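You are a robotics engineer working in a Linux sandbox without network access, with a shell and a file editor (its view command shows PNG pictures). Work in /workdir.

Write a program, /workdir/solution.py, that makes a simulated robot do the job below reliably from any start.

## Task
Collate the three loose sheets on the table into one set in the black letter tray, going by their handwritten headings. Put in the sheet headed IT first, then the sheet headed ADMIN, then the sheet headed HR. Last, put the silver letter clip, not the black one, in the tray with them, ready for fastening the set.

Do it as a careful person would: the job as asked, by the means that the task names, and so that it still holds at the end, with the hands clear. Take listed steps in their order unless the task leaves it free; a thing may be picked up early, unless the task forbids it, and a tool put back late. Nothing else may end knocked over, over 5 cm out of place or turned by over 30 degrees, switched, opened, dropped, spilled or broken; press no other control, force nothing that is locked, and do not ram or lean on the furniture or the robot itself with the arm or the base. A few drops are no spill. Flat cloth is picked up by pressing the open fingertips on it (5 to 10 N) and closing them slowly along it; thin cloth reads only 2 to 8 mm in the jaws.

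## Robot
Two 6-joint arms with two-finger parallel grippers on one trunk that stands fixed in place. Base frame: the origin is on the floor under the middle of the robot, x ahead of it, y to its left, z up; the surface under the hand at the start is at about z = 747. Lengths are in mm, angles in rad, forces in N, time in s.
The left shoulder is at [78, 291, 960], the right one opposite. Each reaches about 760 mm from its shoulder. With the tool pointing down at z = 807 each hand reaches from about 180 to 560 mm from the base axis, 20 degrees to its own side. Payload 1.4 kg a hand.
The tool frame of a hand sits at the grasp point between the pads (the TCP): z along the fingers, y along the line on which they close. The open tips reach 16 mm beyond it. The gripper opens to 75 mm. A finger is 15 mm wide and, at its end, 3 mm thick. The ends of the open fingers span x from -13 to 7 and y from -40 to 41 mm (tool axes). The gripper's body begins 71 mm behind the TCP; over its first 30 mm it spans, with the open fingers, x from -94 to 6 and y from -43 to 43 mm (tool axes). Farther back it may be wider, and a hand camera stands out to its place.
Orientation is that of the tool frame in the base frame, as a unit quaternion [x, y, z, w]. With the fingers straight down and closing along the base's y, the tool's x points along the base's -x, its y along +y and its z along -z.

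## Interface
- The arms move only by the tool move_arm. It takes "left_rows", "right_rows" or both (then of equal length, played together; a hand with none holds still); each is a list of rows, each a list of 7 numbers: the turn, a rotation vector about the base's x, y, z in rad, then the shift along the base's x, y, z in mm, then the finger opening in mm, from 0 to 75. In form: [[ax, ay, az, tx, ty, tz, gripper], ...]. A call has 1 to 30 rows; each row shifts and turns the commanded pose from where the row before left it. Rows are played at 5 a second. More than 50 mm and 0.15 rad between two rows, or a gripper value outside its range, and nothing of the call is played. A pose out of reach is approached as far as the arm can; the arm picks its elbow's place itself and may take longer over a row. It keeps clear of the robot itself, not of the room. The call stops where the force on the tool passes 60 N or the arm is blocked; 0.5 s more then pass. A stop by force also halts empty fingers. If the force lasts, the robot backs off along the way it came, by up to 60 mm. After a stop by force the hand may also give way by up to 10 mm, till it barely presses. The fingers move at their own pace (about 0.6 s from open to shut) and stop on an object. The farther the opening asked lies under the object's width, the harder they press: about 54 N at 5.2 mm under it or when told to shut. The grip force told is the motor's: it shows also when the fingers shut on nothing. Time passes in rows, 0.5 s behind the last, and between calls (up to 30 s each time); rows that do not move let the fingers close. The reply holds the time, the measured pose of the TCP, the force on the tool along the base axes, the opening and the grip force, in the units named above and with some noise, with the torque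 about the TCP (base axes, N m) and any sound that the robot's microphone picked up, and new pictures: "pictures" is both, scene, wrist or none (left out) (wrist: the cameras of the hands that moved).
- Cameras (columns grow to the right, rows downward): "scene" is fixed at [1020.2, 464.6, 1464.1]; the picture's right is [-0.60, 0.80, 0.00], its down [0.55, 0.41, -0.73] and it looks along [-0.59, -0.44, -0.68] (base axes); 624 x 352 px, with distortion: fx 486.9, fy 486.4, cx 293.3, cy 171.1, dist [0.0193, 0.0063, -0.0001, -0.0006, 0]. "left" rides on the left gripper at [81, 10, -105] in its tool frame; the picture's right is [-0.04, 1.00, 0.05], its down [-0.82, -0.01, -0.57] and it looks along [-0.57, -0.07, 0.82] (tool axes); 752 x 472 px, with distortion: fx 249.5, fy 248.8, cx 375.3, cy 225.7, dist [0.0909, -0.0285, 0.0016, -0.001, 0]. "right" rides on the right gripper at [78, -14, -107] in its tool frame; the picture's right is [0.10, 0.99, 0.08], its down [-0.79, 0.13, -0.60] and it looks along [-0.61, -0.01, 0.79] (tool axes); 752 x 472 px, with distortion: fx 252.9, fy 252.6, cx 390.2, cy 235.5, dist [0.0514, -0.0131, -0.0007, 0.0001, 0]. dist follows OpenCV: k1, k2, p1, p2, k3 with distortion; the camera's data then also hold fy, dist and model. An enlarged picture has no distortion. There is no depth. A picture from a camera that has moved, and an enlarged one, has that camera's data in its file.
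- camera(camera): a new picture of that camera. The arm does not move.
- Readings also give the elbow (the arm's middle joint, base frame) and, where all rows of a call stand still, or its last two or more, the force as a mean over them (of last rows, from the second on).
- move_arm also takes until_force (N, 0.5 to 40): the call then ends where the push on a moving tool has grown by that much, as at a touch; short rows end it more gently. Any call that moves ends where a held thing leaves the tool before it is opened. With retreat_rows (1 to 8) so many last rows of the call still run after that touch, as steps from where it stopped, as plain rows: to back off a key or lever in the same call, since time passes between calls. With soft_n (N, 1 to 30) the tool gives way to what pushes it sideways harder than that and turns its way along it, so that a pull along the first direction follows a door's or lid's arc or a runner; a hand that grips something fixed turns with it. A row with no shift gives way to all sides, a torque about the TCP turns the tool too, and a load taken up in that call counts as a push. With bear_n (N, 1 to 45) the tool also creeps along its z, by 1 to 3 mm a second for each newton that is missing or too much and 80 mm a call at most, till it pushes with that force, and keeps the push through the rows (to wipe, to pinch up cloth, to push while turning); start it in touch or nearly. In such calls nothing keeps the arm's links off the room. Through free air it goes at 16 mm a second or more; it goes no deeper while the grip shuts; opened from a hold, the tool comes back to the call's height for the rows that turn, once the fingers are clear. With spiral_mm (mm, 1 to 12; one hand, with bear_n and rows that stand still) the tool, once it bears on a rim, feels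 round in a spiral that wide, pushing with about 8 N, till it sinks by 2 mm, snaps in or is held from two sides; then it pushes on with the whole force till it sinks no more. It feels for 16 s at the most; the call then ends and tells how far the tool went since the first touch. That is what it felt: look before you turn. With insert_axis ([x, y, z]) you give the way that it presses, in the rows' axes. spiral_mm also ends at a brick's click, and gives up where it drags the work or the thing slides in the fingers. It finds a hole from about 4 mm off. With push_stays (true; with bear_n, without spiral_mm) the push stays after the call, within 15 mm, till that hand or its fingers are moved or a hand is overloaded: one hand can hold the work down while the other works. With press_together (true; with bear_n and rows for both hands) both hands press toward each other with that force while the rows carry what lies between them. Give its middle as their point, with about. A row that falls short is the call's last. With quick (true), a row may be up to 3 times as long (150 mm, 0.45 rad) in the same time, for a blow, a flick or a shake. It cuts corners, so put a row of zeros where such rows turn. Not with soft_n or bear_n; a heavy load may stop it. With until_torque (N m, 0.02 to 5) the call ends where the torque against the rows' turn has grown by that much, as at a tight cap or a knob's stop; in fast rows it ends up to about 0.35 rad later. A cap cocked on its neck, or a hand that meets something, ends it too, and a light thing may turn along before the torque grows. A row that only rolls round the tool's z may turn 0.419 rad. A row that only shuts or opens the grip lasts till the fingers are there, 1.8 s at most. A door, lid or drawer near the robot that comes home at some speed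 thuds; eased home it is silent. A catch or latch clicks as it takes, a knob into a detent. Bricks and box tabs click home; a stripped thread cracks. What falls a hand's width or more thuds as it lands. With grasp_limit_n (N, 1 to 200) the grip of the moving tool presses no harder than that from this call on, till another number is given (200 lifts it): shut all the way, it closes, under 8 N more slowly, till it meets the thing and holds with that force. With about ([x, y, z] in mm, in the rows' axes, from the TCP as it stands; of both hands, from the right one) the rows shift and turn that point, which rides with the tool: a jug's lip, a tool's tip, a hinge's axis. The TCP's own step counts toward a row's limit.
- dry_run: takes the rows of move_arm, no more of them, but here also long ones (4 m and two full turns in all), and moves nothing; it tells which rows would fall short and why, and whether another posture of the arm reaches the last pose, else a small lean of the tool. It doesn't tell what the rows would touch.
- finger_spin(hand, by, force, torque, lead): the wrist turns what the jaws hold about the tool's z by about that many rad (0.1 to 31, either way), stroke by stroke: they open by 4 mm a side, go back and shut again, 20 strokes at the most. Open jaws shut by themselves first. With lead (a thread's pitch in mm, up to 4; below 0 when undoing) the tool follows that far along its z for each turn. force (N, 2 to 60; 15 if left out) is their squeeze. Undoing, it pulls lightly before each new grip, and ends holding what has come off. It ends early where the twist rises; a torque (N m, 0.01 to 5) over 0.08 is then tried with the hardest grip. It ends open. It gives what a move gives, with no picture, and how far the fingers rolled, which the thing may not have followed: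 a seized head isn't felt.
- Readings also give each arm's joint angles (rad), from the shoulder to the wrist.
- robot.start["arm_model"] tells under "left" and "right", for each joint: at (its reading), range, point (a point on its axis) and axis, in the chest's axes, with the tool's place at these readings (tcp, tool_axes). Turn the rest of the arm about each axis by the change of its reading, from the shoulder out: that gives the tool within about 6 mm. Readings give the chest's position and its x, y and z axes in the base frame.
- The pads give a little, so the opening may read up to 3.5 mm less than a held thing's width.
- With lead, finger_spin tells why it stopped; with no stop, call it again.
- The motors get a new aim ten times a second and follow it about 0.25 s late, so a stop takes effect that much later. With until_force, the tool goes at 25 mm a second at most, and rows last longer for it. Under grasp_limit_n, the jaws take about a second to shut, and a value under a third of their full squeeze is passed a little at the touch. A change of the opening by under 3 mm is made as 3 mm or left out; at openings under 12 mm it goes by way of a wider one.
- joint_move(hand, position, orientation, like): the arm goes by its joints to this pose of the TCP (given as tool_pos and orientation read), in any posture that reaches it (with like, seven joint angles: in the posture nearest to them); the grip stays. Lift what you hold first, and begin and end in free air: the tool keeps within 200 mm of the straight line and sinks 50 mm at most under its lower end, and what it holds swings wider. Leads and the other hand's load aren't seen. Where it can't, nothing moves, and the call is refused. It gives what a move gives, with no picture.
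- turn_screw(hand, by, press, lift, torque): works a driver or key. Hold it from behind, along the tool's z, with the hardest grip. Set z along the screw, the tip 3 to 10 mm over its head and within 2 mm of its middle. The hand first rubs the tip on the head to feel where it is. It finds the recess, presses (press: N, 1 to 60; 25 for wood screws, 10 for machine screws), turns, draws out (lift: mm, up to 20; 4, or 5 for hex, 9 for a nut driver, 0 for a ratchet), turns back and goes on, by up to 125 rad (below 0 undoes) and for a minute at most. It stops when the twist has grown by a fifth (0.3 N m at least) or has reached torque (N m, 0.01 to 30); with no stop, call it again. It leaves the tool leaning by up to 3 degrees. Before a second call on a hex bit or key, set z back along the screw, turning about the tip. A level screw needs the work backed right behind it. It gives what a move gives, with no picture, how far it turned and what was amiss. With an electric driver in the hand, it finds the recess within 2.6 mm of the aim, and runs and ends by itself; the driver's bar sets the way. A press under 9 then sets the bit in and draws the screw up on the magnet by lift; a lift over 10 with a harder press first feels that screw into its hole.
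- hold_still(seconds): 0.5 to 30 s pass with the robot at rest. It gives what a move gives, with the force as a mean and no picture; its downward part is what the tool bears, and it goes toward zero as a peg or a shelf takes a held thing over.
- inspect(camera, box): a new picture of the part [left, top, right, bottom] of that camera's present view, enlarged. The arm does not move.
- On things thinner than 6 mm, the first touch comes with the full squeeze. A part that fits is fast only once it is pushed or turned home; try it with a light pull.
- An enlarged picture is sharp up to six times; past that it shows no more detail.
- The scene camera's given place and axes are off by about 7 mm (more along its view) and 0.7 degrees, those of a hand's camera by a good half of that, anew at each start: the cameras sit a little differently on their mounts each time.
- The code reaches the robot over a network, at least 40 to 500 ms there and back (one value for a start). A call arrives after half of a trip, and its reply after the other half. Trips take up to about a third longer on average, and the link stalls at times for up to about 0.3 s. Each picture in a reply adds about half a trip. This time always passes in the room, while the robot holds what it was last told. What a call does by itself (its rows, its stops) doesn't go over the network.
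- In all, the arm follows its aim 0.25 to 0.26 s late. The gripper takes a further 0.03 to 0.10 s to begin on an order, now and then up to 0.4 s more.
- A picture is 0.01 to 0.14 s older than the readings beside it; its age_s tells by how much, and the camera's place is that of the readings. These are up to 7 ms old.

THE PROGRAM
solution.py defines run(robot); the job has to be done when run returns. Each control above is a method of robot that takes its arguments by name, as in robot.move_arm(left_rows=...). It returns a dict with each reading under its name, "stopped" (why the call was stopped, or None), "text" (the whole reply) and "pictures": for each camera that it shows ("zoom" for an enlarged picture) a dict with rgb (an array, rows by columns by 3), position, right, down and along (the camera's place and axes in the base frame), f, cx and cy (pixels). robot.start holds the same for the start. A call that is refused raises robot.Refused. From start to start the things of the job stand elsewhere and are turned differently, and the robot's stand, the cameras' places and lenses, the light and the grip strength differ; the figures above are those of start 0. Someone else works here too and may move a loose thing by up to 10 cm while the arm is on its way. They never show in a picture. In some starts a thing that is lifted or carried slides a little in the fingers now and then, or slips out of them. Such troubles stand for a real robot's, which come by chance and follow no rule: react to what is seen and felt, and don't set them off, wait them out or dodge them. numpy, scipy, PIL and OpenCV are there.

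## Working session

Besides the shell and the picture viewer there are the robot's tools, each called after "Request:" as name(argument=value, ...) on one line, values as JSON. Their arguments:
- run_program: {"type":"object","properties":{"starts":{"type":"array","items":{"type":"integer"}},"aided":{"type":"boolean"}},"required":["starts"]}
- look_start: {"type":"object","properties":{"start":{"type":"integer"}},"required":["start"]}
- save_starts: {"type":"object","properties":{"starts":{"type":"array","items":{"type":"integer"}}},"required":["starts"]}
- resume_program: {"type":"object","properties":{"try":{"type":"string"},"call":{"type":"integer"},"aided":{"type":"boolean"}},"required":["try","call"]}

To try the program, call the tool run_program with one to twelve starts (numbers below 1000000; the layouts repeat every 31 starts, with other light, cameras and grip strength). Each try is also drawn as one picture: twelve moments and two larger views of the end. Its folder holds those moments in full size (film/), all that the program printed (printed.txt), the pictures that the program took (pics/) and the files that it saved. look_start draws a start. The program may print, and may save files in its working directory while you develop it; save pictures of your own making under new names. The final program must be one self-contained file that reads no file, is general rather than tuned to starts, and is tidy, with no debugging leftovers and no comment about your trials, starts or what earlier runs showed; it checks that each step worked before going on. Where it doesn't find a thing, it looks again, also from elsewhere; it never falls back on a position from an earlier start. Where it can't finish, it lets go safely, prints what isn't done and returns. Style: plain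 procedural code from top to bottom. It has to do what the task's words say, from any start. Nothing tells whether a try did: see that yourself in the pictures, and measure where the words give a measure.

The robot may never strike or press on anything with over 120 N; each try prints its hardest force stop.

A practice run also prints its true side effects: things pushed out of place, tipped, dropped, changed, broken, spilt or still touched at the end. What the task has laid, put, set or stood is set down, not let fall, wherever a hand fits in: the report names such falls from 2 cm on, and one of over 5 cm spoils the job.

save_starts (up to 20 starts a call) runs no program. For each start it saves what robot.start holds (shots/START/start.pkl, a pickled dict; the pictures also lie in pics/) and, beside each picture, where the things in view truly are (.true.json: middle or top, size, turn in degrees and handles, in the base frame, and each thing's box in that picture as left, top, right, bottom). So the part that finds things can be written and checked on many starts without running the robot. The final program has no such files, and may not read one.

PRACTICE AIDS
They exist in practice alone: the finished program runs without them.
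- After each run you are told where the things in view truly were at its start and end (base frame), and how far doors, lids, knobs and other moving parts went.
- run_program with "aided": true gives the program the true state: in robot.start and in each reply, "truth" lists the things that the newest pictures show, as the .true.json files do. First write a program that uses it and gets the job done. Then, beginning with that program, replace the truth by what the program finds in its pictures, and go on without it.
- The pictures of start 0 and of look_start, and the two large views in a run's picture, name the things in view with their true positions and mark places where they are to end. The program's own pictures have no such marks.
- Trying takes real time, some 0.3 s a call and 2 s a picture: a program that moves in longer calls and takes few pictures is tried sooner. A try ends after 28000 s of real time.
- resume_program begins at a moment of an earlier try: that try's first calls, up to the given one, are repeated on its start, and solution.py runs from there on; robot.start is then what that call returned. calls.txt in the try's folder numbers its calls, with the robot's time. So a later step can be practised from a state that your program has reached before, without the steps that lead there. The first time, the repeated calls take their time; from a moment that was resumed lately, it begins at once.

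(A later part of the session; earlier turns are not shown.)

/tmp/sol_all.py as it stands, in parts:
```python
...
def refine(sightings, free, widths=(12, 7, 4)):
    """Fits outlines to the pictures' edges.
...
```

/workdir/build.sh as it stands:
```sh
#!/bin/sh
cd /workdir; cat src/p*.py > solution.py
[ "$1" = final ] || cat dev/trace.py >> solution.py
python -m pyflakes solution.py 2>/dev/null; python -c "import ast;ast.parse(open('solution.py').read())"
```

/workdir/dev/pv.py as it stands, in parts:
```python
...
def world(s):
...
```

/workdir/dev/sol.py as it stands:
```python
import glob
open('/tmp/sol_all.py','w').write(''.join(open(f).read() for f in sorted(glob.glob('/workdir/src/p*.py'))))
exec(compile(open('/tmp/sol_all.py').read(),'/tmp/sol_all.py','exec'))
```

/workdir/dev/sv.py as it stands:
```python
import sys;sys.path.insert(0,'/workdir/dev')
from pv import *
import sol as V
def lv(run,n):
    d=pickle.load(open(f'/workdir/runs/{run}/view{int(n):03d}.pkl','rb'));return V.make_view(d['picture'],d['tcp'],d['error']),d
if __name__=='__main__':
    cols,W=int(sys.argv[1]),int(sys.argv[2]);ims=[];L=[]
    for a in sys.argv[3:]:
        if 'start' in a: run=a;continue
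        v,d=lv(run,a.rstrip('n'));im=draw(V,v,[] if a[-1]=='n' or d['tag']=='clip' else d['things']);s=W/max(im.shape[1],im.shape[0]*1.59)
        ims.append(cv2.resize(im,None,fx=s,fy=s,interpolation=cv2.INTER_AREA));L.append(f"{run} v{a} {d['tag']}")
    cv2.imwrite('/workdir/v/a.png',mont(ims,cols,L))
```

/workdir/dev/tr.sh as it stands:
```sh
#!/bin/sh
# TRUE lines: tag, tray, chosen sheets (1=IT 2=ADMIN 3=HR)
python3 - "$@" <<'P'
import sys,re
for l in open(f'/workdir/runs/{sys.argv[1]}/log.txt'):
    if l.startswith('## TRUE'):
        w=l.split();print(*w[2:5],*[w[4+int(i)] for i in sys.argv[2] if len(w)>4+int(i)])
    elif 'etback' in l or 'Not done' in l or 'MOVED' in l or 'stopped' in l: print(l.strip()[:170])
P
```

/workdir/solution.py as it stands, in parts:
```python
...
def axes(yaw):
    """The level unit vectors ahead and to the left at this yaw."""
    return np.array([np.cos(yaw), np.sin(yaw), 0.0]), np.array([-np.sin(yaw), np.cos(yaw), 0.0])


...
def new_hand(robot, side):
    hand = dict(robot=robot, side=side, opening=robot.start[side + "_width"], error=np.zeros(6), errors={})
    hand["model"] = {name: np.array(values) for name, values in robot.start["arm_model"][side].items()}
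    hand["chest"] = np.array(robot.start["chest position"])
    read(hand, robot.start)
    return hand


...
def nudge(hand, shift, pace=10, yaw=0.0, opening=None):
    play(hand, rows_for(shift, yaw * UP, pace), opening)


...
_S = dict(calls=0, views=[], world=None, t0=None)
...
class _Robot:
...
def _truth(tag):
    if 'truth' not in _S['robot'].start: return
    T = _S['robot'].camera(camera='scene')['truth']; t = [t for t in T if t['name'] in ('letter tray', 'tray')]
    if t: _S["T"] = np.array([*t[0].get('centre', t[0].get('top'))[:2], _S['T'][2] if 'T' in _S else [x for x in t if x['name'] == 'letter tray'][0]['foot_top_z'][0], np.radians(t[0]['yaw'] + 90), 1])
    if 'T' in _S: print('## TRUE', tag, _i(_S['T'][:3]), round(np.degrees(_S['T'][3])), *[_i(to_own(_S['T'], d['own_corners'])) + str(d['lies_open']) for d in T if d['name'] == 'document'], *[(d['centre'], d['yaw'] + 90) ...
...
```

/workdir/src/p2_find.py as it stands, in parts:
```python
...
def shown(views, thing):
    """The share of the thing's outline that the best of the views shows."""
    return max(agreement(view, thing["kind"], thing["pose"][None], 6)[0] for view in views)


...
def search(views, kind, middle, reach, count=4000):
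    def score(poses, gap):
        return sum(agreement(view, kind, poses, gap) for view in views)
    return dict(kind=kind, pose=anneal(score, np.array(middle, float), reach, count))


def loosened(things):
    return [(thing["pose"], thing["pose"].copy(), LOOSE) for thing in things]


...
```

Request:
run_program(starts=[19,13,14,10,2,11,8,29], aided=true)

```text
start 19: the program ran to its end; ended at 462 s after 303 calls; force stops 0; side effects: none; picture: runs/024_start19/film.png
truly, at the start (base frame, mm): document middle [328.0, 214.0, 752.0], its own corners [[150.0, 250.0, 753.0], [235.0, 58.0, 754.0], [506.0, 178.0, 756.0], [421.0, 370.0, 758.0]], 100% lying open; tray top [524.0, 28.0, 756.0], turned -50.0 degrees; document middle [710.0, -160.0, 753.0], its own corners [[546.0, -237.0, 753.0], [728.0, -341.0, 752.0], [875.0, -82.0, 752.0], [693.0, 18.0, 767.0]], 100% lying open; document middle [774.0, -128.0, 752.0], its own corners [[602.0, -187.0, 752.0], [772.0, -309.0, 754.0], [946.0, -68.0, 755.0], [775.0, 54.0, 755.0]], 100% lying open; letter clip middle [637.0, 373.0, 759.0], turned 162.0 degrees; letter tray middle [524.0, 28.0, 786.0], turned -50.0 degrees
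truly, at the end (base frame, mm): document middle [523.0, 26.0, 756.0], its own corners [[341.0, 34.0, 757.0], [455.0, -142.0, 756.0], [705.0, 19.0, 756.0], [591.0, 195.0, 758.0]], 100% lying open; tray top [518.0, 21.0, 756.0], turned -52.0 degrees; document middle [529.0, 38.0, 757.0], its own corners [[348.0, 38.0, 757.0], [469.0, -133.0, 757.0], [711.0, 38.0, 756.0], [590.0, 207.0, 767.0]], 100% lying open; document middle [511.0, 26.0, 757.0], its own corners [[329.0, 23.0, 758.0], [453.0, -146.0, 758.0], [693.0, 29.0, 760.0], [569.0, 198.0, 762.0]], 100% lying open; letter clip middle [475.0, 22.0, 765.0], turned 113.0 degrees
truly, parts that move: silver clip jaw turns from 0 (shut) to 30 (open) degrees: -0 at the start, -0 to -0 on the way, -0 at the end; punch lever turns from 0 (shut) to 30 (open) degrees: -0 at the start, -0 to -0 on the way, -0 at the end; clear key slides from 0 (shut) to 2 (open) mm: -0 at the start, -0 to -0 on the way, -0 at the end; one key slides from 0 (shut) to 2 (open) mm: -0 at the start, -0 to -0 on the way, -0 at the end; zero key slides from 0 (shut) to 2 (open) mm: -0 at the start, -0 to -0 on the way, -0 at the end; four key slides from 0 (shut) to 2 (open) mm: -0 at the start, -0 to -0 on the way, -0 at the end; two key slides from 0 (shut) to 2 (open) mm: -0 at the start, -0 to -0 on the way, -0 at the end

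start 13: the program ran to its end; ended at 446 s after 292 calls; force stops 0; side effects: none; picture: runs/024_start13/film.png
truly, at the start (base frame, mm): document middle [290.0, 302.0, 754.0], its own corners [[109.0, 319.0, 756.0], [213.0, 137.0, 756.0], [471.0, 284.0, 754.0], [367.0, 466.0, 760.0]], 100% lying open; tray top [504.0, 134.0, 758.0], turned -44.0 degrees; document middle [711.0, -40.0, 755.0], its own corners [[557.0, -137.0, 755.0], [751.0, -218.0, 754.0], [866.0, 56.0, 755.0], [672.0, 137.0, 754.0]], 100% lying open; document middle [767.0, 3.0, 754.0], its own corners [[602.0, -72.0, 754.0], [783.0, -178.0, 756.0], [933.0, 79.0, 757.0], [752.0, 184.0, 758.0]], 100% lying open; letter clip middle [536.0, 541.0, 762.0], turned 164.0 degrees; letter tray middle [504.0, 134.0, 784.0], turned -44.0 degrees; silver clip jaw middle [538.0, 548.0, 767.0], turned to -0.0 degrees (shut 0.0, open 30.0)
truly, at the end (base frame, mm): document middle [509.0, 132.0, 758.0], its own corners [[330.0, 101.0, 759.0], [479.0, -47.0, 760.0], [689.0, 163.0, 758.0], [540.0, 311.0, 760.0]], 100% lying open; tray top [504.0, 134.0, 758.0], turned -44.0 degrees; document middle [510.0, 129.0, 759.0], its own corners [[331.0, 96.0, 759.0], [481.0, -50.0, 761.0], [689.0, 162.0, 758.0], [538.0, 309.0, 760.0]], 100% lying open; document middle [507.0, 135.0, 760.0], its own corners [[328.0, 100.0, 760.0], [480.0, -45.0, 765.0], [685.0, 170.0, 761.0], [533.0, 315.0, 763.0]], 100% lying open; letter clip middle [462.0, 120.0, 766.0], turned 121.0 degrees; silver clip jaw middle [468.0, 123.0, 771.0], turned to -0.0 degrees (shut 0.0, open 30.0); letter tray middle [504.0, 134.0, 784.0], turned -44.0 degrees
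truly, parts that move: silver clip jaw turns from 0 (shut) to 30 (open) degrees: -0 at the start, -0 to 0.4 on the way, -0 at the end; punch lever turns from 0 (shut) to 30 (open) degrees: -0 at the start, -0 to -0 on the way, -0 at the end; clear key slides from 0 (shut) to 2 (open) mm: -0 at the start, -0 to -0 on the way, -0 at the end; one key slides from 0 (shut) to 2 (open) mm: -0 at the start, -0 to -0 on the way, -0 at the end; zero key slides from 0 (shut) to 2 (open) mm: -0 at the start, -0 to -0 on the way, -0 at the end; four key slides from 0 (shut) to 2 (open) mm: -0 at the start, -0 to -0 on the way, -0 at the end

start 14: the program ran to its end; ended at 397 s after 256 calls; force stops 0; side effects: none; picture: runs/024_start14/film.png
truly, at the start (base frame, mm): document middle [297.0, 263.0, 754.0], its own corners [[117.0, 291.0, 755.0], [210.0, 103.0, 756.0], [476.0, 235.0, 758.0], [383.0, 423.0, 759.0]], 100% lying open; tray top [501.0, 84.0, 758.0], turned -48.0 degrees; document middle [693.0, -102.0, 754.0], its own corners [[531.0, -186.0, 755.0], [718.0, -282.0, 753.0], [854.0, -17.0, 754.0], [667.0, 77.0, 767.0]], 100% lying open; document middle [756.0, -63.0, 754.0], its own corners [[587.0, -128.0, 754.0], [761.0, -244.0, 755.0], [926.0, 3.0, 757.0], [751.0, 119.0, 757.0]], 100% lying open; letter clip middle [549.0, 386.0, 761.0], turned -179.0 degrees; letter tray middle [501.0, 84.0, 788.0], turned -48.0 degrees; silver clip jaw middle [549.0, 393.0, 766.0], turned to -0.0 degrees (shut 0.0, open 30.0)
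truly, at the end (base frame, mm): document middle [520.0, 69.0, 759.0], its own corners [[340.0, 47.0, 758.0], [481.0, -109.0, 760.0], [701.0, 91.0, 763.0], [557.0, 242.0, 781.0]], 100% lying open; tray top [501.0, 84.0, 758.0], turned -48.0 degrees; document middle [504.0, 75.0, 761.0], its own corners [[323.0, 58.0, 759.0], [458.0, -101.0, 761.0], [685.0, 91.0, 762.0], [548.0, 248.0, 782.0]], 100% lying open; document middle [506.0, 87.0, 762.0], its own corners [[326.0, 61.0, 760.0], [471.0, -91.0, 764.0], [686.0, 113.0, 767.0], [540.0, 261.0, 788.0]], 100% lying open; letter clip middle [465.0, 77.0, 766.0], turned 143.0 degrees; silver clip jaw middle [470.0, 83.0, 771.0], turned to -0.0 degrees (shut 0.0, open 30.0); letter tray middle [501.0, 84.0, 788.0], turned -48.0 degrees
truly, parts that move: silver clip jaw turns from 0 (shut) to 30 (open) degrees: -0 at the start, -0 to -0 on the way, -0 at the end; punch lever turns from 0 (shut) to 30 (open) degrees: -0 at the start, -0 to -0 on the way, -0 at the end; clear key slides from 0 (shut) to 2 (open) mm: -0 at the start, -0 to -0 on the way, -0 at the end; one key slides from 0 (shut) to 2 (open) mm: -0 at the start, -0 to -0 on the way, -0 at the end; zero key slides from 0 (shut) to 2 (open) mm: -0 at the start, -0 to -0 on the way, -0 at the end; four key slides from 0 (shut) to 2 (open) mm: -0 at the start, -0 to -0 on the way, -0 at the end

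start 10: the program ran to its end; ended at 493 s after 271 calls; force stops 0; side effects: none; picture: runs/024_start10/film.png
truly, at the start (base frame, mm): document middle [340.0, 202.0, 753.0], its own corners [[163.0, 243.0, 754.0], [243.0, 49.0, 755.0], [518.0, 161.0, 752.0], [438.0, 355.0, 758.0]], 100% lying open; tray top [531.0, 8.0, 756.0], turned -52.0 degrees; document middle [713.0, -189.0, 753.0], its own corners [[549.0, -267.0, 754.0], [732.0, -370.0, 752.0], [877.0, -111.0, 753.0], [694.0, -8.0, 757.0]], 100% lying open; document middle [774.0, -156.0, 753.0], its own corners [[600.0, -209.0, 752.0], [766.0, -338.0, 754.0], [948.0, -104.0, 755.0], [783.0, 25.0, 756.0]], 100% lying open; letter clip middle [537.0, 319.0, 760.0], turned -75.0 degrees; silver clip jaw middle [530.0, 317.0, 765.0], turned to -0.0 degrees (shut 0.0, open 30.0); letter tray middle [531.0, 8.0, 785.0], turned -52.0 degrees
truly, at the end (base frame, mm): document middle [533.0, 0.0, 756.0], its own corners [[351.0, -10.0, 757.0], [481.0, -175.0, 757.0], [714.0, 9.0, 756.0], [584.0, 174.0, 758.0]], 100% lying open; tray top [531.0, 8.0, 756.0], turned -52.0 degrees; document middle [536.0, 7.0, 757.0], its own corners [[354.0, 2.0, 758.0], [480.0, -166.0, 757.0], [717.0, 12.0, 757.0], [591.0, 180.0, 758.0]], 100% lying open; document middle [530.0, 13.0, 758.0], its own corners [[348.0, 2.0, 758.0], [480.0, -161.0, 759.0], [711.0, 25.0, 760.0], [580.0, 188.0, 762.0]], 100% lying open; letter clip middle [537.0, 319.0, 760.0], turned -75.0 degrees; silver clip jaw middle [530.0, 317.0, 765.0], turned to -0.0 degrees (shut 0.0, open 30.0)
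truly, parts that move: silver clip jaw turns from 0 (shut) to 30 (open) degrees: -0 at the start, -0 to -0 on the way, -0 at the end; punch lever turns from 0 (shut) to 30 (open) degrees: -0 at the start, -0 to -0 on the way, -0 at the end; clear key slides from 0 (shut) to 2 (open) mm: -0 at the start, -0 to -0 on the way, -0 at the end; one key slides from 0 (shut) to 2 (open) mm: -0 at the start, -0 to -0 on the way, -0 at the end; zero key slides from 0 (shut) to 2 (open) mm: -0 at the start, -0 to -0 on the way, -0 at the end

start 2: the program ran to its end; ended at 497 s after 312 calls; force stops 0; side effects: none; picture: runs/024_start2/film.png
truly, at the start (base frame, mm): document middle [303.0, 246.0, 756.0], its own corners [[125.0, 282.0, 757.0], [209.0, 90.0, 758.0], [481.0, 209.0, 761.0], [396.0, 401.0, 762.0]], 100% lying open; tray top [496.0, 59.0, 760.0], turned -50.0 degrees; document middle [688.0, -131.0, 757.0], its own corners [[527.0, -216.0, 757.0], [715.0, -311.0, 756.0], [849.0, -46.0, 756.0], [662.0, 49.0, 761.0]], 100% lying open; document middle [746.0, -97.0, 756.0], its own corners [[574.0, -156.0, 756.0], [744.0, -279.0, 757.0], [918.0, -38.0, 759.0], [748.0, 85.0, 759.0]], 100% lying open; letter clip middle [428.0, 446.0, 763.0], turned -2.0 degrees; silver clip jaw middle [428.0, 439.0, 768.0], turned to -0.0 degrees (shut 0.0, open 30.0); letter tray middle [496.0, 59.0, 791.0], turned -50.0 degrees
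truly, at the end (base frame, mm): document middle [507.0, 58.0, 760.0], its own corners [[326.0, 75.0, 760.0], [431.0, -107.0, 761.0], [688.0, 41.0, 760.0], [584.0, 222.0, 766.0]], 100% lying open; tray top [486.0, 53.0, 760.0], turned -54.0 degrees; document middle [458.0, 16.0, 762.0], its own corners [[277.0, 31.0, 769.0], [385.0, -148.0, 780.0], [639.0, 2.0, 764.0], [532.0, 182.0, 761.0]], 100% lying open; document middle [482.0, 56.0, 762.0], its own corners [[300.0, 54.0, 764.0], [424.0, -116.0, 768.0], [664.0, 58.0, 763.0], [541.0, 228.0, 766.0]], 100% lying open; letter clip middle [461.0, 54.0, 769.0], turned -56.0 degrees; silver clip jaw middle [455.0, 50.0, 774.0], turned to -0.0 degrees (shut 0.0, open 30.0); letter tray middle [486.0, 53.0, 791.0], turned -54.0 degrees
truly, parts that move: silver clip jaw turns from 0 (shut) to 30 (open) degrees: -0 at the start, -0 to -0 on the way, -0 at the end; punch pins slides from 0 (shut) to 8 (open) mm: -0 at the start, -0 to -0 on the way, -0 at the end; punch lever turns from 0 (shut) to 30 (open) degrees: -0 at the start, -0 to -0 on the way, -0 at the end; clear key slides from 0 (shut) to 2 (open) mm: -0 at the start, -0 to -0 on the way, -0 at the end; one key slides from 0 (shut) to 2 (open) mm: -0 at the start, -0 to -0 on the way, -0 at the end; zero key slides from 0 (shut) to 2 (open) mm: -0 at the start, -0 to -0 on the way, -0 at the end; two key slides from 0 (shut) to 2 (open) mm: -0 at the start, -0 to -0 on the way, -0 at the end

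start 11: the program ran to its end; ended at 432 s after 294 calls; force stops 0; side effects: none; picture: runs/024_start11/film.png
truly, at the start (base frame, mm): document middle [254.0, 261.0, 749.0], its own corners [[73.0, 265.0, 751.0], [190.0, 91.0, 751.0], [436.0, 257.0, 749.0], [319.0, 431.0, 755.0]], 100% lying open; tray top [480.0, 110.0, 753.0], turned -40.0 degrees; document middle [704.0, -54.0, 750.0], its own corners [[554.0, -156.0, 750.0], [750.0, -229.0, 749.0], [854.0, 49.0, 750.0], [657.0, 122.0, 749.0]], 100% lying open; document middle [752.0, -2.0, 749.0], its own corners [[592.0, -89.0, 749.0], [781.0, -181.0, 751.0], [912.0, 85.0, 752.0], [723.0, 178.0, 753.0]], 100% lying open; letter clip middle [396.0, 489.0, 757.0], turned 59.0 degrees; silver clip jaw middle [402.0, 485.0, 762.0], turned to -0.0 degrees (shut 0.0, open 30.0); letter tray middle [480.0, 110.0, 779.0], turned -40.0 degrees
truly, at the end (base frame, mm): document middle [489.0, 113.0, 753.0], its own corners [[312.0, 72.0, 754.0], [469.0, -68.0, 754.0], [666.0, 154.0, 753.0], [509.0, 292.0, 766.0]], 100% lying open; tray top [483.0, 110.0, 753.0], turned -40.0 degrees; document middle [472.0, 105.0, 755.0], its own corners [[303.0, 59.0, 776.0], [462.0, -75.0, 767.0], [647.0, 154.0, 756.0], [483.0, 285.0, 761.0]], 100% lying open; document middle [487.0, 115.0, 755.0], its own corners [[312.0, 69.0, 763.0], [473.0, -66.0, 763.0], [662.0, 162.0, 760.0], [501.0, 295.0, 767.0]], 100% lying open; letter clip middle [434.0, 110.0, 761.0], turned -1.0 degrees; silver clip jaw middle [433.0, 103.0, 766.0], turned to -0.0 degrees (shut 0.0, open 30.0); letter tray middle [483.0, 110.0, 779.0], turned -40.0 degrees
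truly, parts that move: silver clip jaw turns from 0 (shut) to 30 (open) degrees: -0 at the start, -0 to -0 on the way, -0 at the end; punch lever turns from 0 (shut) to 30 (open) degrees: -0 at the start, -0 to -0 on the way, -0 at the end; clear key slides from 0 (shut) to 2 (open) mm: -0 at the start, -0 to -0 on the way, -0 at the end; one key slides from 0 (shut) to 2 (open) mm: -0 at the start, -0 to -0 on the way, -0 at the end; zero key slides from 0 (shut) to 2 (open) mm: -0 at the start, -0 to -0 on the way, -0 at the end

start 8: the program ran to its end; ended at 521 s after 291 calls; force stops 0; side effects: none; picture: runs/024_start8/film.png
truly, at the start (base frame, mm): document middle [315.0, 246.0, 755.0], its own corners [[138.0, 286.0, 756.0], [218.0, 92.0, 756.0], [492.0, 206.0, 759.0], [412.0, 399.0, 760.0]], 100% lying open; tray top [507.0, 54.0, 758.0], turned -51.0 degrees; document middle [689.0, -140.0, 755.0], its own corners [[523.0, -215.0, 755.0], [704.0, -321.0, 754.0], [854.0, -65.0, 755.0], [674.0, 39.0, 768.0]], 100% lying open; document middle [752.0, -109.0, 754.0], its own corners [[578.0, -163.0, 754.0], [745.0, -290.0, 756.0], [925.0, -55.0, 757.0], [759.0, 73.0, 758.0]], 100% lying open; letter clip middle [523.0, 433.0, 762.0], turned 131.0 degrees; letter tray middle [507.0, 54.0, 788.0], turned -51.0 degrees; silver clip jaw middle [529.0, 437.0, 767.0], turned to -0.0 degrees (shut 0.0, open 30.0)
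truly, at the end (base frame, mm): document middle [531.0, 42.0, 758.0], its own corners [[350.0, 36.0, 758.0], [477.0, -131.0, 760.0], [713.0, 48.0, 758.0], [586.0, 215.0, 762.0]], 100% lying open; tray top [506.0, 49.0, 758.0], turned -53.0 degrees; document middle [504.0, 46.0, 759.0], its own corners [[322.0, 39.0, 760.0], [450.0, -127.0, 758.0], [685.0, 53.0, 759.0], [558.0, 219.0, 764.0]], 100% lying open; document middle [516.0, 43.0, 760.0], its own corners [[334.0, 48.0, 760.0], [451.0, -127.0, 761.0], [698.0, 38.0, 761.0], [581.0, 212.0, 763.0]], 100% lying open; letter clip middle [464.0, 46.0, 767.0], turned 75.0 degrees; silver clip jaw middle [471.0, 44.0, 772.0], turned to -0.0 degrees (shut 0.0, open 30.0)
truly, parts that move: silver clip jaw turns from 0 (shut) to 30 (open) degrees: -0 at the start, -0 to -0 on the way, -0 at the end; punch lever turns from 0 (shut) to 30 (open) degrees: -0 at the start, -0 to -0 on the way, -0 at the end; clear key slides from 0 (shut) to 2 (open) mm: -0 at the start, -0 to -0 on the way, -0 at the end; one key slides from 0 (shut) to 2 (open) mm: -0 at the start, -0 to -0 on the way, -0 at the end; zero key slides from 0 (shut) to 2 (open) mm: -0 at the start, -0 to -0 on the way, -0 at the end

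start 29: the program ran to its end; ended at 445 s after 300 calls; force stops 0; side effects: none; picture: runs/024_start29/film.png
truly, at the start (base frame, mm): document middle [297.0, 225.0, 746.0], its own corners [[119.0, 263.0, 748.0], [202.0, 70.0, 748.0], [475.0, 188.0, 750.0], [392.0, 380.0, 752.0]], 100% lying open; tray top [491.0, 36.0, 750.0], turned -51.0 degrees; document middle [679.0, -148.0, 747.0], its own corners [[510.0, -214.0, 747.0], [685.0, -330.0, 746.0], [848.0, -81.0, 746.0], [673.0, 33.0, 753.0]], 100% lying open; document middle [738.0, -124.0, 746.0], its own corners [[565.0, -180.0, 746.0], [734.0, -305.0, 748.0], [911.0, -67.0, 749.0], [742.0, 58.0, 749.0]], 100% lying open; letter clip middle [431.0, 407.0, 754.0], turned 174.0 degrees; silver clip jaw middle [431.0, 414.0, 759.0], turned to -0.0 degrees (shut 0.0, open 30.0); letter tray middle [491.0, 36.0, 780.0], turned -51.0 degrees
truly, at the end (base frame, mm): document middle [484.0, 21.0, 751.0], its own corners [[302.0, 18.0, 752.0], [426.0, -151.0, 752.0], [666.0, 24.0, 750.0], [542.0, 193.0, 759.0]], 100% lying open; tray top [489.0, 25.0, 750.0], turned -52.0 degrees; document middle [459.0, -1.0, 753.0], its own corners [[282.0, 8.0, 773.0], [392.0, -168.0, 768.0], [640.0, -8.0, 751.0], [526.0, 168.0, 756.0]], 100% lying open; document middle [483.0, 39.0, 752.0], its own corners [[302.0, 33.0, 757.0], [428.0, -134.0, 757.0], [665.0, 46.0, 753.0], [538.0, 212.0, 764.0]], 100% lying open; letter clip middle [451.0, 20.0, 759.0], turned 120.0 degrees
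truly, parts that move: silver clip jaw turns from 0 (shut) to 30 (open) degrees: -0 at the start, -0 to 0.1 on the way, -0 at the end; punch pins slides from 0 (shut) to 8 (open) mm: -0 at the start, -0 to -0 on the way, -0 at the end; punch lever turns from 0 (shut) to 30 (open) degrees: -0 at the start, -0 to -0 on the way, -0 at the end; clear key slides from 0 (shut) to 2 (open) mm: -0 at the start, -0 to -0 on the way, -0 at the end; one key slides from 0 (shut) to 2 (open) mm: -0 at the start, -0 to -0 on the way, -0 at the end; zero key slides from 0 (shut) to 2 (open) mm: -0 at the start, -0 to -0 on the way, -0 at the end
```

```bash
cd /workdir && cp -r src bak/src_024; cat > dev/rep.py <<'E'
import sys,glob,re,numpy as np,ast
for f in sorted(glob.glob(f'/workdir/runs/{sys.argv[1]}_*/log.txt'),key=lambda f:int(re.search(r'start(\d+)',f)[1])):
    o=[];k=0;sb=[];last=None;st=0
    for l in open(f):
        w=l.split()
        if l.startswith('## TRUE'):
            S=[np.array(ast.literal_eval(x[:x.rindex(']')+1])) for x in w[5:] if x.startswith('[[')];last=S
            if w[2]=='stroke': st+=1
            if w[2]=='file_sheet' and len(S)==3:
                c=S[k];b=c[3]-c[0]+c[2]-c[1];o.append('%4d %3d %3d° z%-2d'%(*c.mean(0)[:2],round(np.degrees(np.arctan2(b[1],b[0]))),c[:3,2].max())+(' s%d'%st if k else ''));k+=1;st=0
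            if w[2] in('draw_clip_nearer','put_tray_back'): sb.append(w[2][:4])
        elif 'etback' in l or 'Not done' in l or 'Error' in l: sb.append(l.strip().replace('Setback: ','')[:70])
    print(f.split('/')[-2][9:].ljust(3),*o,'end z%d'%max(c[:,2].max() for c in last) if last else '',*sb,sep='|')
E
python dev/rep.py 024; grep '## clips' runs/024_start10/log.txt | head -8 | cut -c1-200; for s in 2 29 11; do dev/tr.sh 024_start$s 2 | sed -n '/^file_sheet/,$p' | head -7; done
```

```text
2  |   2 -17   3° z6 | -44 -14  -5° z31 s2|  -1   4   0° z15 s2|end z24|put_
8  |   6 -12   3° z7 |   1   3   3° z5  s2|  10  -6  -1° z7  s2|end z10|put_
10 |  -4  -8   0° z7 |   3  -3  -1° z6  s2|   2   5   1° z8  s2|end z10|the clip is no longer where it was seen|the clip is no longer where it was seen|the clip is no longer where it was seen|the clip is no longer where it was seen|Not done, not in the tray: the silver clip.
11 |   2  -4  -2° z6 |  -9   4   1° z31 s2|   5   1   1° z17 s2|end z27
13 |   0  -3  -1° z6 |   2  -6  -1° z9  s2|   3   1   0° z11 s2|end z11|draw|the clip has been moved
14 |  -9 -23   1° z11|  -4  -9  -2° z9  s2|   5  -1   1° z13 s2|end z35
19 |  -7  -2   0° z6 |   6   1   0° z6  s2|  -2   2  -1° z8  s2|end z15|put_|draw
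29 |  -6  -7   0° z6 | -36 -10  -6° z29 s2|   6   5  -1° z12 s2|end z27|put_
## clips v10 clip(540,318,755 15.6)fit0.59 shine0.80
## clips v57 clip(540,319,755 15.0)fit0.59 shine0.79
## clips v60 clip(647,451,755 117.7)fit0.33 shine0.66 clip(689,241,755 166.4)fit0.32 shine0.26 clip(545,310,755 15.7)fit0.73 shine0.37
## clips v61 clip(655,238,755 164.7)fit0.30 shine0.26 clip(546,309,755 14.0)fit0.72 shine0.27
## clips v64 clip(540,319,755 14.9)fit0.59 shine0.78
## clips v67 clip(650,450,755 118.6)fit0.33 shine0.73 clip(689,239,755 33.4)fit0.29 shine0.65 clip(545,311,755 14.5)fit0.74 shine0.34
## clips v68 clip(654,238,755 163.0)fit0.29 shine0.26 clip(546,308,755 14.6)fit0.72 shine0.28
## clips v71 clip(540,319,755 14.6)fit0.59 shine0.78
file_sheet [496,59,756] 40 [[-153,-231,1],[-70,-424,0],[203,-307,0],[121,-114,5]]1.0
stroke [484,29,756] 35 [[-244,-240,1],[-156,-430,0],[113,-305,0],[25,-116,4]]1.0
## MOVED v35 tray(469,-16,758 27.1 s1.159) by [-71,-29] -0.16>0.96
stroke [462,-17,756] 27 [[-243,-240,-23],[-156,-430,-12],[112,-305,0],[22,-116,4]]1.0
take_at_edge [462,-17,756] 27 [[-245,-240,10],[-158,-430,7],[111,-306,0],[22,-116,4]]1.0
put_tray_back [486,53,756] 36 [[-148,-147,394],[-175,-345,423],[77,-402,275],[91,-198,229]]0.87
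## MOVED v42 tray(492,54,758 35.8 s1.159) by [54,52] -0.21>0.77
file_sheet [491,36,746] 39 [[-143,-206,1],[-80,-407,0],[204,-316,0],[140,-117,7]]1.0
stroke [491,36,746] 39 [[-298,-218,1],[-224,-415,0],[53,-312,0],[-19,-116,9]]1.0
## MOVED v35 tray(480,-21,744 32.0 s1.140) by [-51,-24] -0.20>0.97
stroke [465,-16,746] 32 [[-288,-212,-21],[-221,-410,-11],[59,-314,0],[-10,-116,9]]1.0
take_at_edge [465,-16,746] 32 [[-289,-211,10],[-223,-410,3],[58,-315,0],[-10,-116,8]]1.0
put_tray_back [489,25,746] 38 [[-163,-119,381],[-165,-310,417],[48,-354,216],[28,-155,159]]0.7
## MOVED v42 tray(504,21,744 37.9 s1.140) by [43,23] -0.02>0.83
file_sheet [480,110,749] 50 [[-156,-228,1],[-86,-425,0],[194,-326,1],[123,-128,0]]1.0
stroke [480,110,749] 50 [[-288,-171,1],[-292,-380,-1],[5,-387,0],[9,-178,0]]1.0
stroke [480,110,749] 50 [[-338,-159,-10],[-345,-369,-13],[-49,-378,0],[-42,-167,0]]1.0
## MOVED v37 sheet(564,-203,751 47.4) by [9,-1] 0.37>0.47
take_at_edge [480,110,749] 50 [[-338,-161,13],[-343,-370,17],[-48,-380,0],[-42,-170,0]]1.0
file_sheet [480,110,749] 50 [[-155,105,31],[-156,-102,23],[138,-97,4],[134,112,12]]1.0
stroke [480,110,749] 50 [[-155,105,31],[-156,-102,23],[138,-97,4],[134,112,12]]1.0
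```

```bash
cd /workdir && grep -n 'stroke/nudge\|stroke/touch_down/press' runs/024_start29/log.txt | head -8 | cut -c1-130; sed -n 122,132p runs/024_start29/calls.txt | cut -c1-150
```

```text
101:   106 eet/take_at_edge/stroke/touch_down/press/nudge r [-4,-1,-9] -> [ 548.7 -200.6  759.8] F [2,0,5] w 0.0  
102:   107 file_sheet/take_at_edge/stroke/nudge r [-107,-99,0] -> [ 453.3 -296.1  758.8] F [4,1,4] w 0.0  
103:   108 file_sheet/take_at_edge/stroke/nudge r [-9,-7,0] -> [ 444.5 -304.   759. ] F [5,1,3] w 0.0  
105:   110 file_sheet/take_at_edge/stroke/nudge r [0,0,20] -> [ 421.3 -309.2  770.5] F [4,-1,-1] w 0.0  
122:   128 eet/take_at_edge/stroke/touch_down/press/nudge r [-3,0,-9] -> [ 483.9 -222.2  759.2] F [-2,0,7] w 0.0  
123:   129 file_sheet/take_at_edge/stroke/nudge r [-55,-49,0] -> [ 439.  -263.   758.8] F [5,3,2] w 0.0  
124:   130 file_sheet/take_at_edge/stroke/nudge r [-10,-8,0] -> [ 429.1 -272.1  758.8] F [3,3,3] w 0.0  
126:   132 file_sheet/take_at_edge/stroke/nudge r [0,0,20] -> [ 406.2 -279.1  772.7] F [2,0,-2] w 0.0  
122 185.4 s move_arm
123 186.2 s move_arm
124 186.9 s move_arm
125 187.8 s move_arm
126 188.6 s move_arm
127 189.3 s move_arm
128 190.3 s move_arm
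129 192.5 s move_arm
130 193.4 s move_arm
131 194.8 s move_arm
132 196.2 s move_arm
```

```bash
cd /workdir && cat > dev/exp4.py <<'E'


def run(robot):
    out = sys.stdout; sys.stdout = open('log.txt', 'w', buffering=1); robot = _S['robot'] = _Robot(robot)
    R = new_hand(robot, "right"); R['opening'] = 0; _S['T'] = np.array([0, 0, 746., 0, 1]); _truth('start')
    for i in range(3):
        nudge(R, np.array([-11., -10, 0])); _truth('step')
    cv2.imwrite('zoom.png', robot.camera(camera='scene')['pictures']['scene']['rgb'][..., ::-1])
E
./build.sh; cat dev/exp4.py >> solution.py
```

```text
(no output)
```

Request:
resume_program(try="024_start29", call=128, aided=true)

```text
start 29: the program ran to its end; ended at 194 s after 8 calls; force stops 0; side effects: admin is still touched; picture: runs/025_start29/film.png
truly, at the start (base frame, mm): document middle [297.0, 225.0, 746.0], its own corners [[119.0, 263.0, 748.0], [202.0, 70.0, 748.0], [475.0, 188.0, 750.0], [392.0, 380.0, 752.0]], 100% lying open; tray top [491.0, 36.0, 750.0], turned -51.0 degrees; document middle [679.0, -148.0, 747.0], its own corners [[510.0, -214.0, 747.0], [685.0, -330.0, 746.0], [848.0, -81.0, 746.0], [673.0, 33.0, 753.0]], 100% lying open; document middle [738.0, -124.0, 746.0], its own corners [[565.0, -180.0, 746.0], [734.0, -305.0, 748.0], [911.0, -67.0, 749.0], [742.0, 58.0, 749.0]], 100% lying open; letter clip middle [431.0, 407.0, 754.0], turned 174.0 degrees; silver clip jaw middle [431.0, 414.0, 759.0], turned to -0.0 degrees (shut 0.0, open 30.0); letter tray middle [491.0, 36.0, 780.0], turned -51.0 degrees
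truly, at the end (base frame, mm): document middle [481.0, 7.0, 751.0], its own corners [[299.0, 7.0, 752.0], [421.0, -164.0, 752.0], [663.0, 8.0, 750.0], [541.0, 177.0, 765.0]], 100% lying open; tray top [481.0, 17.0, 750.0], turned -54.0 degrees; document middle [550.0, -262.0, 747.0], its own corners [[382.0, -331.0, 747.0], [559.0, -444.0, 746.0], [719.0, -194.0, 746.0], [543.0, -81.0, 754.0]], 100% lying open; document middle [738.0, -124.0, 746.0], its own corners [[565.0, -180.0, 746.0], [734.0, -305.0, 748.0], [911.0, -67.0, 749.0], [742.0, 58.0, 750.0]], 100% lying open; letter clip middle [519.0, 416.0, 754.0], turned 172.0 degrees; letter tray middle [481.0, 17.0, 780.0], turned -54.0 degrees; silver clip jaw middle [520.0, 423.0, 759.0], turned to -0.0 degrees (shut 0.0, open 30.0)
truly, parts that move: silver clip jaw turns from 0 (shut) to 30 (open) degrees: -0 at the start, -0 to 0.1 on the way, -0 at the end
```

```bash
cd /workdir && r=$(ls runs | tail -n 1); dev/tr.sh $r 12; python -c "
import cv2,numpy as np
im=cv2.imread('runs/$r/film.png');o=im[600:];o=(255*(o/255.)**.6).astype('uint8');cv2.imwrite('v/a.png',o)"
```

```text
start [491,36,746] 39 [[-154,99,6],[-155,-111,6],[141,-113,4],[141,96,18]]1.0 [[-285,-223,1],[-208,-419,0],[68,-310,0],[-11,-116,15]]1.0
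step [491,35,746] 39 [[-154,99,6],[-155,-111,6],[141,-113,4],[141,96,18]]1.0 [[-286,-221,1],[-211,-417,0],[67,-310,0],[-9,-116,10]]1.0
step [486,27,746] 38 [[-153,100,6],[-156,-110,6],[141,-115,4],[143,94,19]]1.0 [[-287,-220,1],[-213,-416,0],[65,-312,0],[-9,-116,8]]1.0
step [481,17,746] 36 [[-153,99,6],[-155,-111,6],[142,-114,4],[143,94,19]]1.0 [[-285,-223,1],[-208,-419,0],[69,-311,0],[-7,-116,8]]1.0
```

View /workdir/v/a.png

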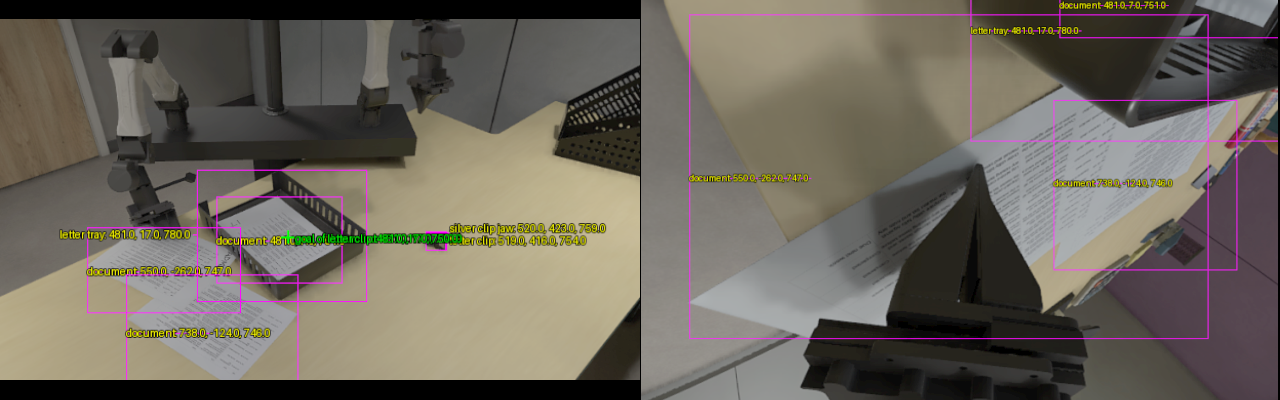

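```bash
cd /workdir && cat > dev/exp4.py <<'E'


def run(robot):
    out = sys.stdout; sys.stdout = open('log.txt', 'w', buffering=1); robot = _S['robot'] = _Robot(robot)
    R = new_hand(robot, "right"); R['opening'] = 0; _S['T'] = np.array([0, 0, 746., 0, 1]); _truth('start')
    n, m = axes(_S['T'][3])
    nudge(R, 12 * m, pace=4); _truth('side')
    for i in range(3):
        nudge(R, -25 * (n - .04 * m)); _truth('step')
E
./build.sh; cat dev/exp4.py >> solution.py
```

```text
(no output)
```

Request:
resume_program(try="024_start29", call=128, aided=true)

```text
start 29: the program ran to its end; ended at 195 s after 9 calls; force stops 0; side effects: admin is still touched; picture: runs/026_start29/film.png
truly, at the start (base frame, mm): document middle [297.0, 225.0, 746.0], its own corners [[119.0, 263.0, 748.0], [202.0, 70.0, 748.0], [475.0, 188.0, 750.0], [392.0, 380.0, 752.0]], 100% lying open; tray top [491.0, 36.0, 750.0], turned -51.0 degrees; document middle [679.0, -148.0, 747.0], its own corners [[510.0, -214.0, 747.0], [685.0, -330.0, 746.0], [848.0, -81.0, 746.0], [673.0, 33.0, 753.0]], 100% lying open; document middle [738.0, -124.0, 746.0], its own corners [[565.0, -180.0, 746.0], [734.0, -305.0, 748.0], [911.0, -67.0, 749.0], [742.0, 58.0, 749.0]], 100% lying open; letter clip middle [431.0, 407.0, 754.0], turned 174.0 degrees; silver clip jaw middle [431.0, 414.0, 759.0], turned to -0.0 degrees (shut 0.0, open 30.0); letter tray middle [491.0, 36.0, 780.0], turned -51.0 degrees
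truly, at the end (base frame, mm): document middle [491.0, 26.0, 751.0], its own corners [[309.0, 16.0, 752.0], [440.0, -148.0, 752.0], [672.0, 37.0, 750.0], [540.0, 199.0, 764.0]], 100% lying open; tray top [491.0, 36.0, 750.0], turned -51.0 degrees; document middle [517.0, -276.0, 746.0], its own corners [[346.0, -338.0, 740.0], [518.0, -458.0, 745.0], [688.0, -215.0, 746.0], [516.0, -95.0, 753.0]], 100% lying open; document middle [738.0, -124.0, 746.0], its own corners [[565.0, -180.0, 746.0], [734.0, -305.0, 748.0], [911.0, -67.0, 749.0], [742.0, 58.0, 750.0]], 100% lying open; letter clip middle [519.0, 416.0, 754.0], turned 172.0 degrees; letter tray middle [491.0, 36.0, 780.0], turned -51.0 degrees; silver clip jaw middle [520.0, 423.0, 759.0], turned to -0.0 degrees (shut 0.0, open 30.0)
truly, parts that move: silver clip jaw turns from 0 (shut) to 30 (open) degrees: -0 at the start, -0 to -0 on the way, -0 at the end
```

```bash
cd /workdir && r=$(ls runs | tail -n 1); dev/tr.sh $r 2; grep nudge runs/$r/log.txt; grep -A32 'TRUE put_tray_back' runs/024_start29/log.txt | cut -c1-150 | sed -n 2,14p; grep 'take_at_edge r' runs/024_start29/log.txt | head -1;  grep -B4 'TRUE take_at_edge' runs/024_start29/log.txt | head -3 | cut -c1-150
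```

```text
start [491,36,746] 39 [[-285,-223,1],[-208,-419,0],[68,-310,0],[-11,-116,15]]1.0
side [491,36,746] 39 [[-281,-218,1],[-207,-415,0],[70,-312,0],[-3,-116,10]]1.0
step [491,36,746] 39 [[-298,-205,1],[-235,-405,0],[48,-316,0],[-16,-116,7]]1.0
step [491,36,746] 39 [[-324,-201,1],[-264,-402,0],[21,-318,0],[-39,-116,7]]1.0
step [491,36,746] 39 [[-348,-199,-6],[-290,-401,-1],[-5,-319,0],[-63,-118,7]]1.0
   2 nudge r [-8,9,0] -> [ 485.2 -216.8  759.1] F [2,-3,5] w 0.0  
   4 nudge r [-20,-15,0] -> [ 468.1 -224.1  759.1] F [5,1,1] w 0.0  
   6 nudge r [-20,-15,0] -> [ 447.4 -238.6  759. ] F [3,1,2] w 0.0  
   8 nudge r [-20,-15,0] -> [ 427.8 -253.9  758.9] F [5,1,3] w 0.0  
   164 file_sheet/move r [-53,230,-142] -> [447.1 -21.5 981. ] F [4,2,-1] w 1.5  
   165 file_sheet/move r [-110,-66,-185] -> [336.  -86.5 803. ] F [0,1,4] w 1.5  
   166 file_sheet/settle/move r [27,12,-19] -> [364.5 -73.5 787.3] F [-3,0,3] w 1.5  
   167 file_sheet/settle/nudge r [-1,-1,-3] -> [362.1 -74.5 782.7] F [-3,0,-2] w 1.5  
   168 file_sheet/nudge r [0,0,6] -> [362.2 -74.7 784.7] F [-2,0,-7] w 19.5  
   169 file_sheet/nudge r [-36,-21,27] -> [326.6 -96.9 811.4] F [0,2,-2] w 19.5  
   170 file_sheet/stand_aside/go_to_lookout/rise/move r [0,0,118] -> [324.5 -98.4 927.8] F [0,0,-4] w 19.5  
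   171 file_sheet/stand_aside/go_to_lookout/move r [34,-267,101] -> [ 360.6 -363.3 1030. ] F [4,1,2] w 0.0  
## MOVED v42 tray(504,21,744 37.9 s1.140) by [43,23] -0.02>0.83
## 173 file_sheet r v43 v44 (-1.0 1.0 -0.8|18 -7 14) 82/45 71/55 8/55
## 173 file_sheet done cpu 63
## TRUE file_sheet [489,25,746] 38 [[-148,101,6],[-157,-108,6],[139,-120,4],[147,89,18]]1.0 [[-175,107,19],[-191,-100,29],[100,-129,5],[119,79,12]]1.0
In the tray: the sheet headed ADMIN.
## 140 take_at_edge r v38 v39 (-0.3 0.9 0.0|13 -3 0) 97/5 48/3 74/53 45/31 sheet(515,-312,744 51.6)
   144 file_sheet/take_at_edge/settle/nudge r [2,-2,6] -> [ 424.6 -403.6  749.2] F [-1,0,-2] w 50.2  
   145 file_sheet/take_at_edge/settle/nudge r [1,-1,3] -> [ 425.2 -404.4  751.9] F [0,0,-2] w 50.2  
   146 file_sheet/take_at_edge/grip r [0,0,0] -> [ 425.5 -404.7  754.4] F [-1,1,0] w 1.5  
```

```bash
cd /workdir; cat > dev/t_follow.py <<'E'
import sys;sys.path.insert(0,'dev')
from sv import *
import glob,ast
for f in sorted(glob.glob(f'runs/02[0134]*/log.txt')):
    r=f.split('/')[1];L=open(f).readlines()
    for i,l in enumerate(L):
        w=l.split()
        if l.startswith('## MOVED') and 'tray' in l:
            nx=[x for x in L[i:i+5] if x.startswith('## TRUE')]
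            if not nx: continue
            T=np.array(ast.literal_eval(nx[0].split()[3]));t0=world(int(r.split('start')[1]))[0]['pose'];p0=lv(r,1)[1]['world']['tray']['pose']
            v,d=lv(r,w[2][1:]);W=d['world'];tr=W['tray'];E=lambda:np.int32(tr['pose'][:2]-p0[:2]-T[:2]+t0[:2]);o=[E(),'%.2f'%V.shown([v],tr)]
            for k in range(2):
                V.refine([(v,[tr])],V.loosened([tr]));o+=[E(),'%.2f'%V.shown([v],tr)]
            print(r,w[2],*o)
E
OMP_NUM_THREADS=1 python dev/t_follow.py; python dev/sv.py 2 620 024_start29 35 42
```

```text
020_start16 v62 [0 0] 0.60 [0 0] 0.60 [0 0] 0.60
020_start19 v36 [1 1] 0.99 [1 1] 0.99 [1 1] 0.99
020_start19 v41 [0 0] 0.99 [0 0] 0.99 [0 0] 0.99
020_start19 v51 [0 1] 0.95 [0 1] 0.95 [0 1] 0.95
020_start7 v33 [0 1] 0.95 [0 1] 0.95 [0 1] 0.95
020_start7 v38 [1 1] 1.00 [1 1] 1.00 [1 1] 1.00
021_start19 v38 [1 2] 0.72 [0 1] 0.72 [0 1] 0.72
021_start19 v41 [0 0] 0.76 [1 0] 0.81 [1 0] 0.81
021_start19 v50 [0 0] 0.98 [0 0] 0.99 [0 0] 0.99
021_start21 v39 [-1  0] 0.87 [0 0] 0.83 [0 0] 0.85
021_start21 v42 [-1  0] 0.74 [0 0] 0.75 [0 0] 0.75
021_start21 v45 [2 2] 0.54 [-2 -1] 0.67 [-2 -1] 0.67
021_start21 v48 [0 6] 0.56 [-3  0] 0.78 [-3  0] 0.78
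021_start7 v35 [0 2] 0.77 [0 0] 0.79 [0 0] 0.78
021_start7 v38 [0 0] 0.82 [0 0] 0.84 [0 0] 0.85
021_start8 v35 [0 1] 0.88 [1 0] 0.87 [1 0] 0.87
023_start19 v6 [2 2] 0.92 [0 1] 0.94 [0 1] 0.94
024_start19 v30 [0 0] 1.00 [0 0] 1.00 [0 0] 1.00
024_start19 v35 [1 0] 0.90 [1 0] 0.91 [1 0] 0.91
024_start2 v35 [0 0] 0.96 [0 0] 0.96 [0 0] 0.96
024_start2 v42 [0 0] 0.77 [1 1] 0.77 [1 1] 0.77
024_start29 v35 [1 0] 0.97 [1 0] 0.97 [1 0] 0.97
024_start29 v42 [0 0] 0.83 [0 0] 0.83 [0 0] 0.83
```

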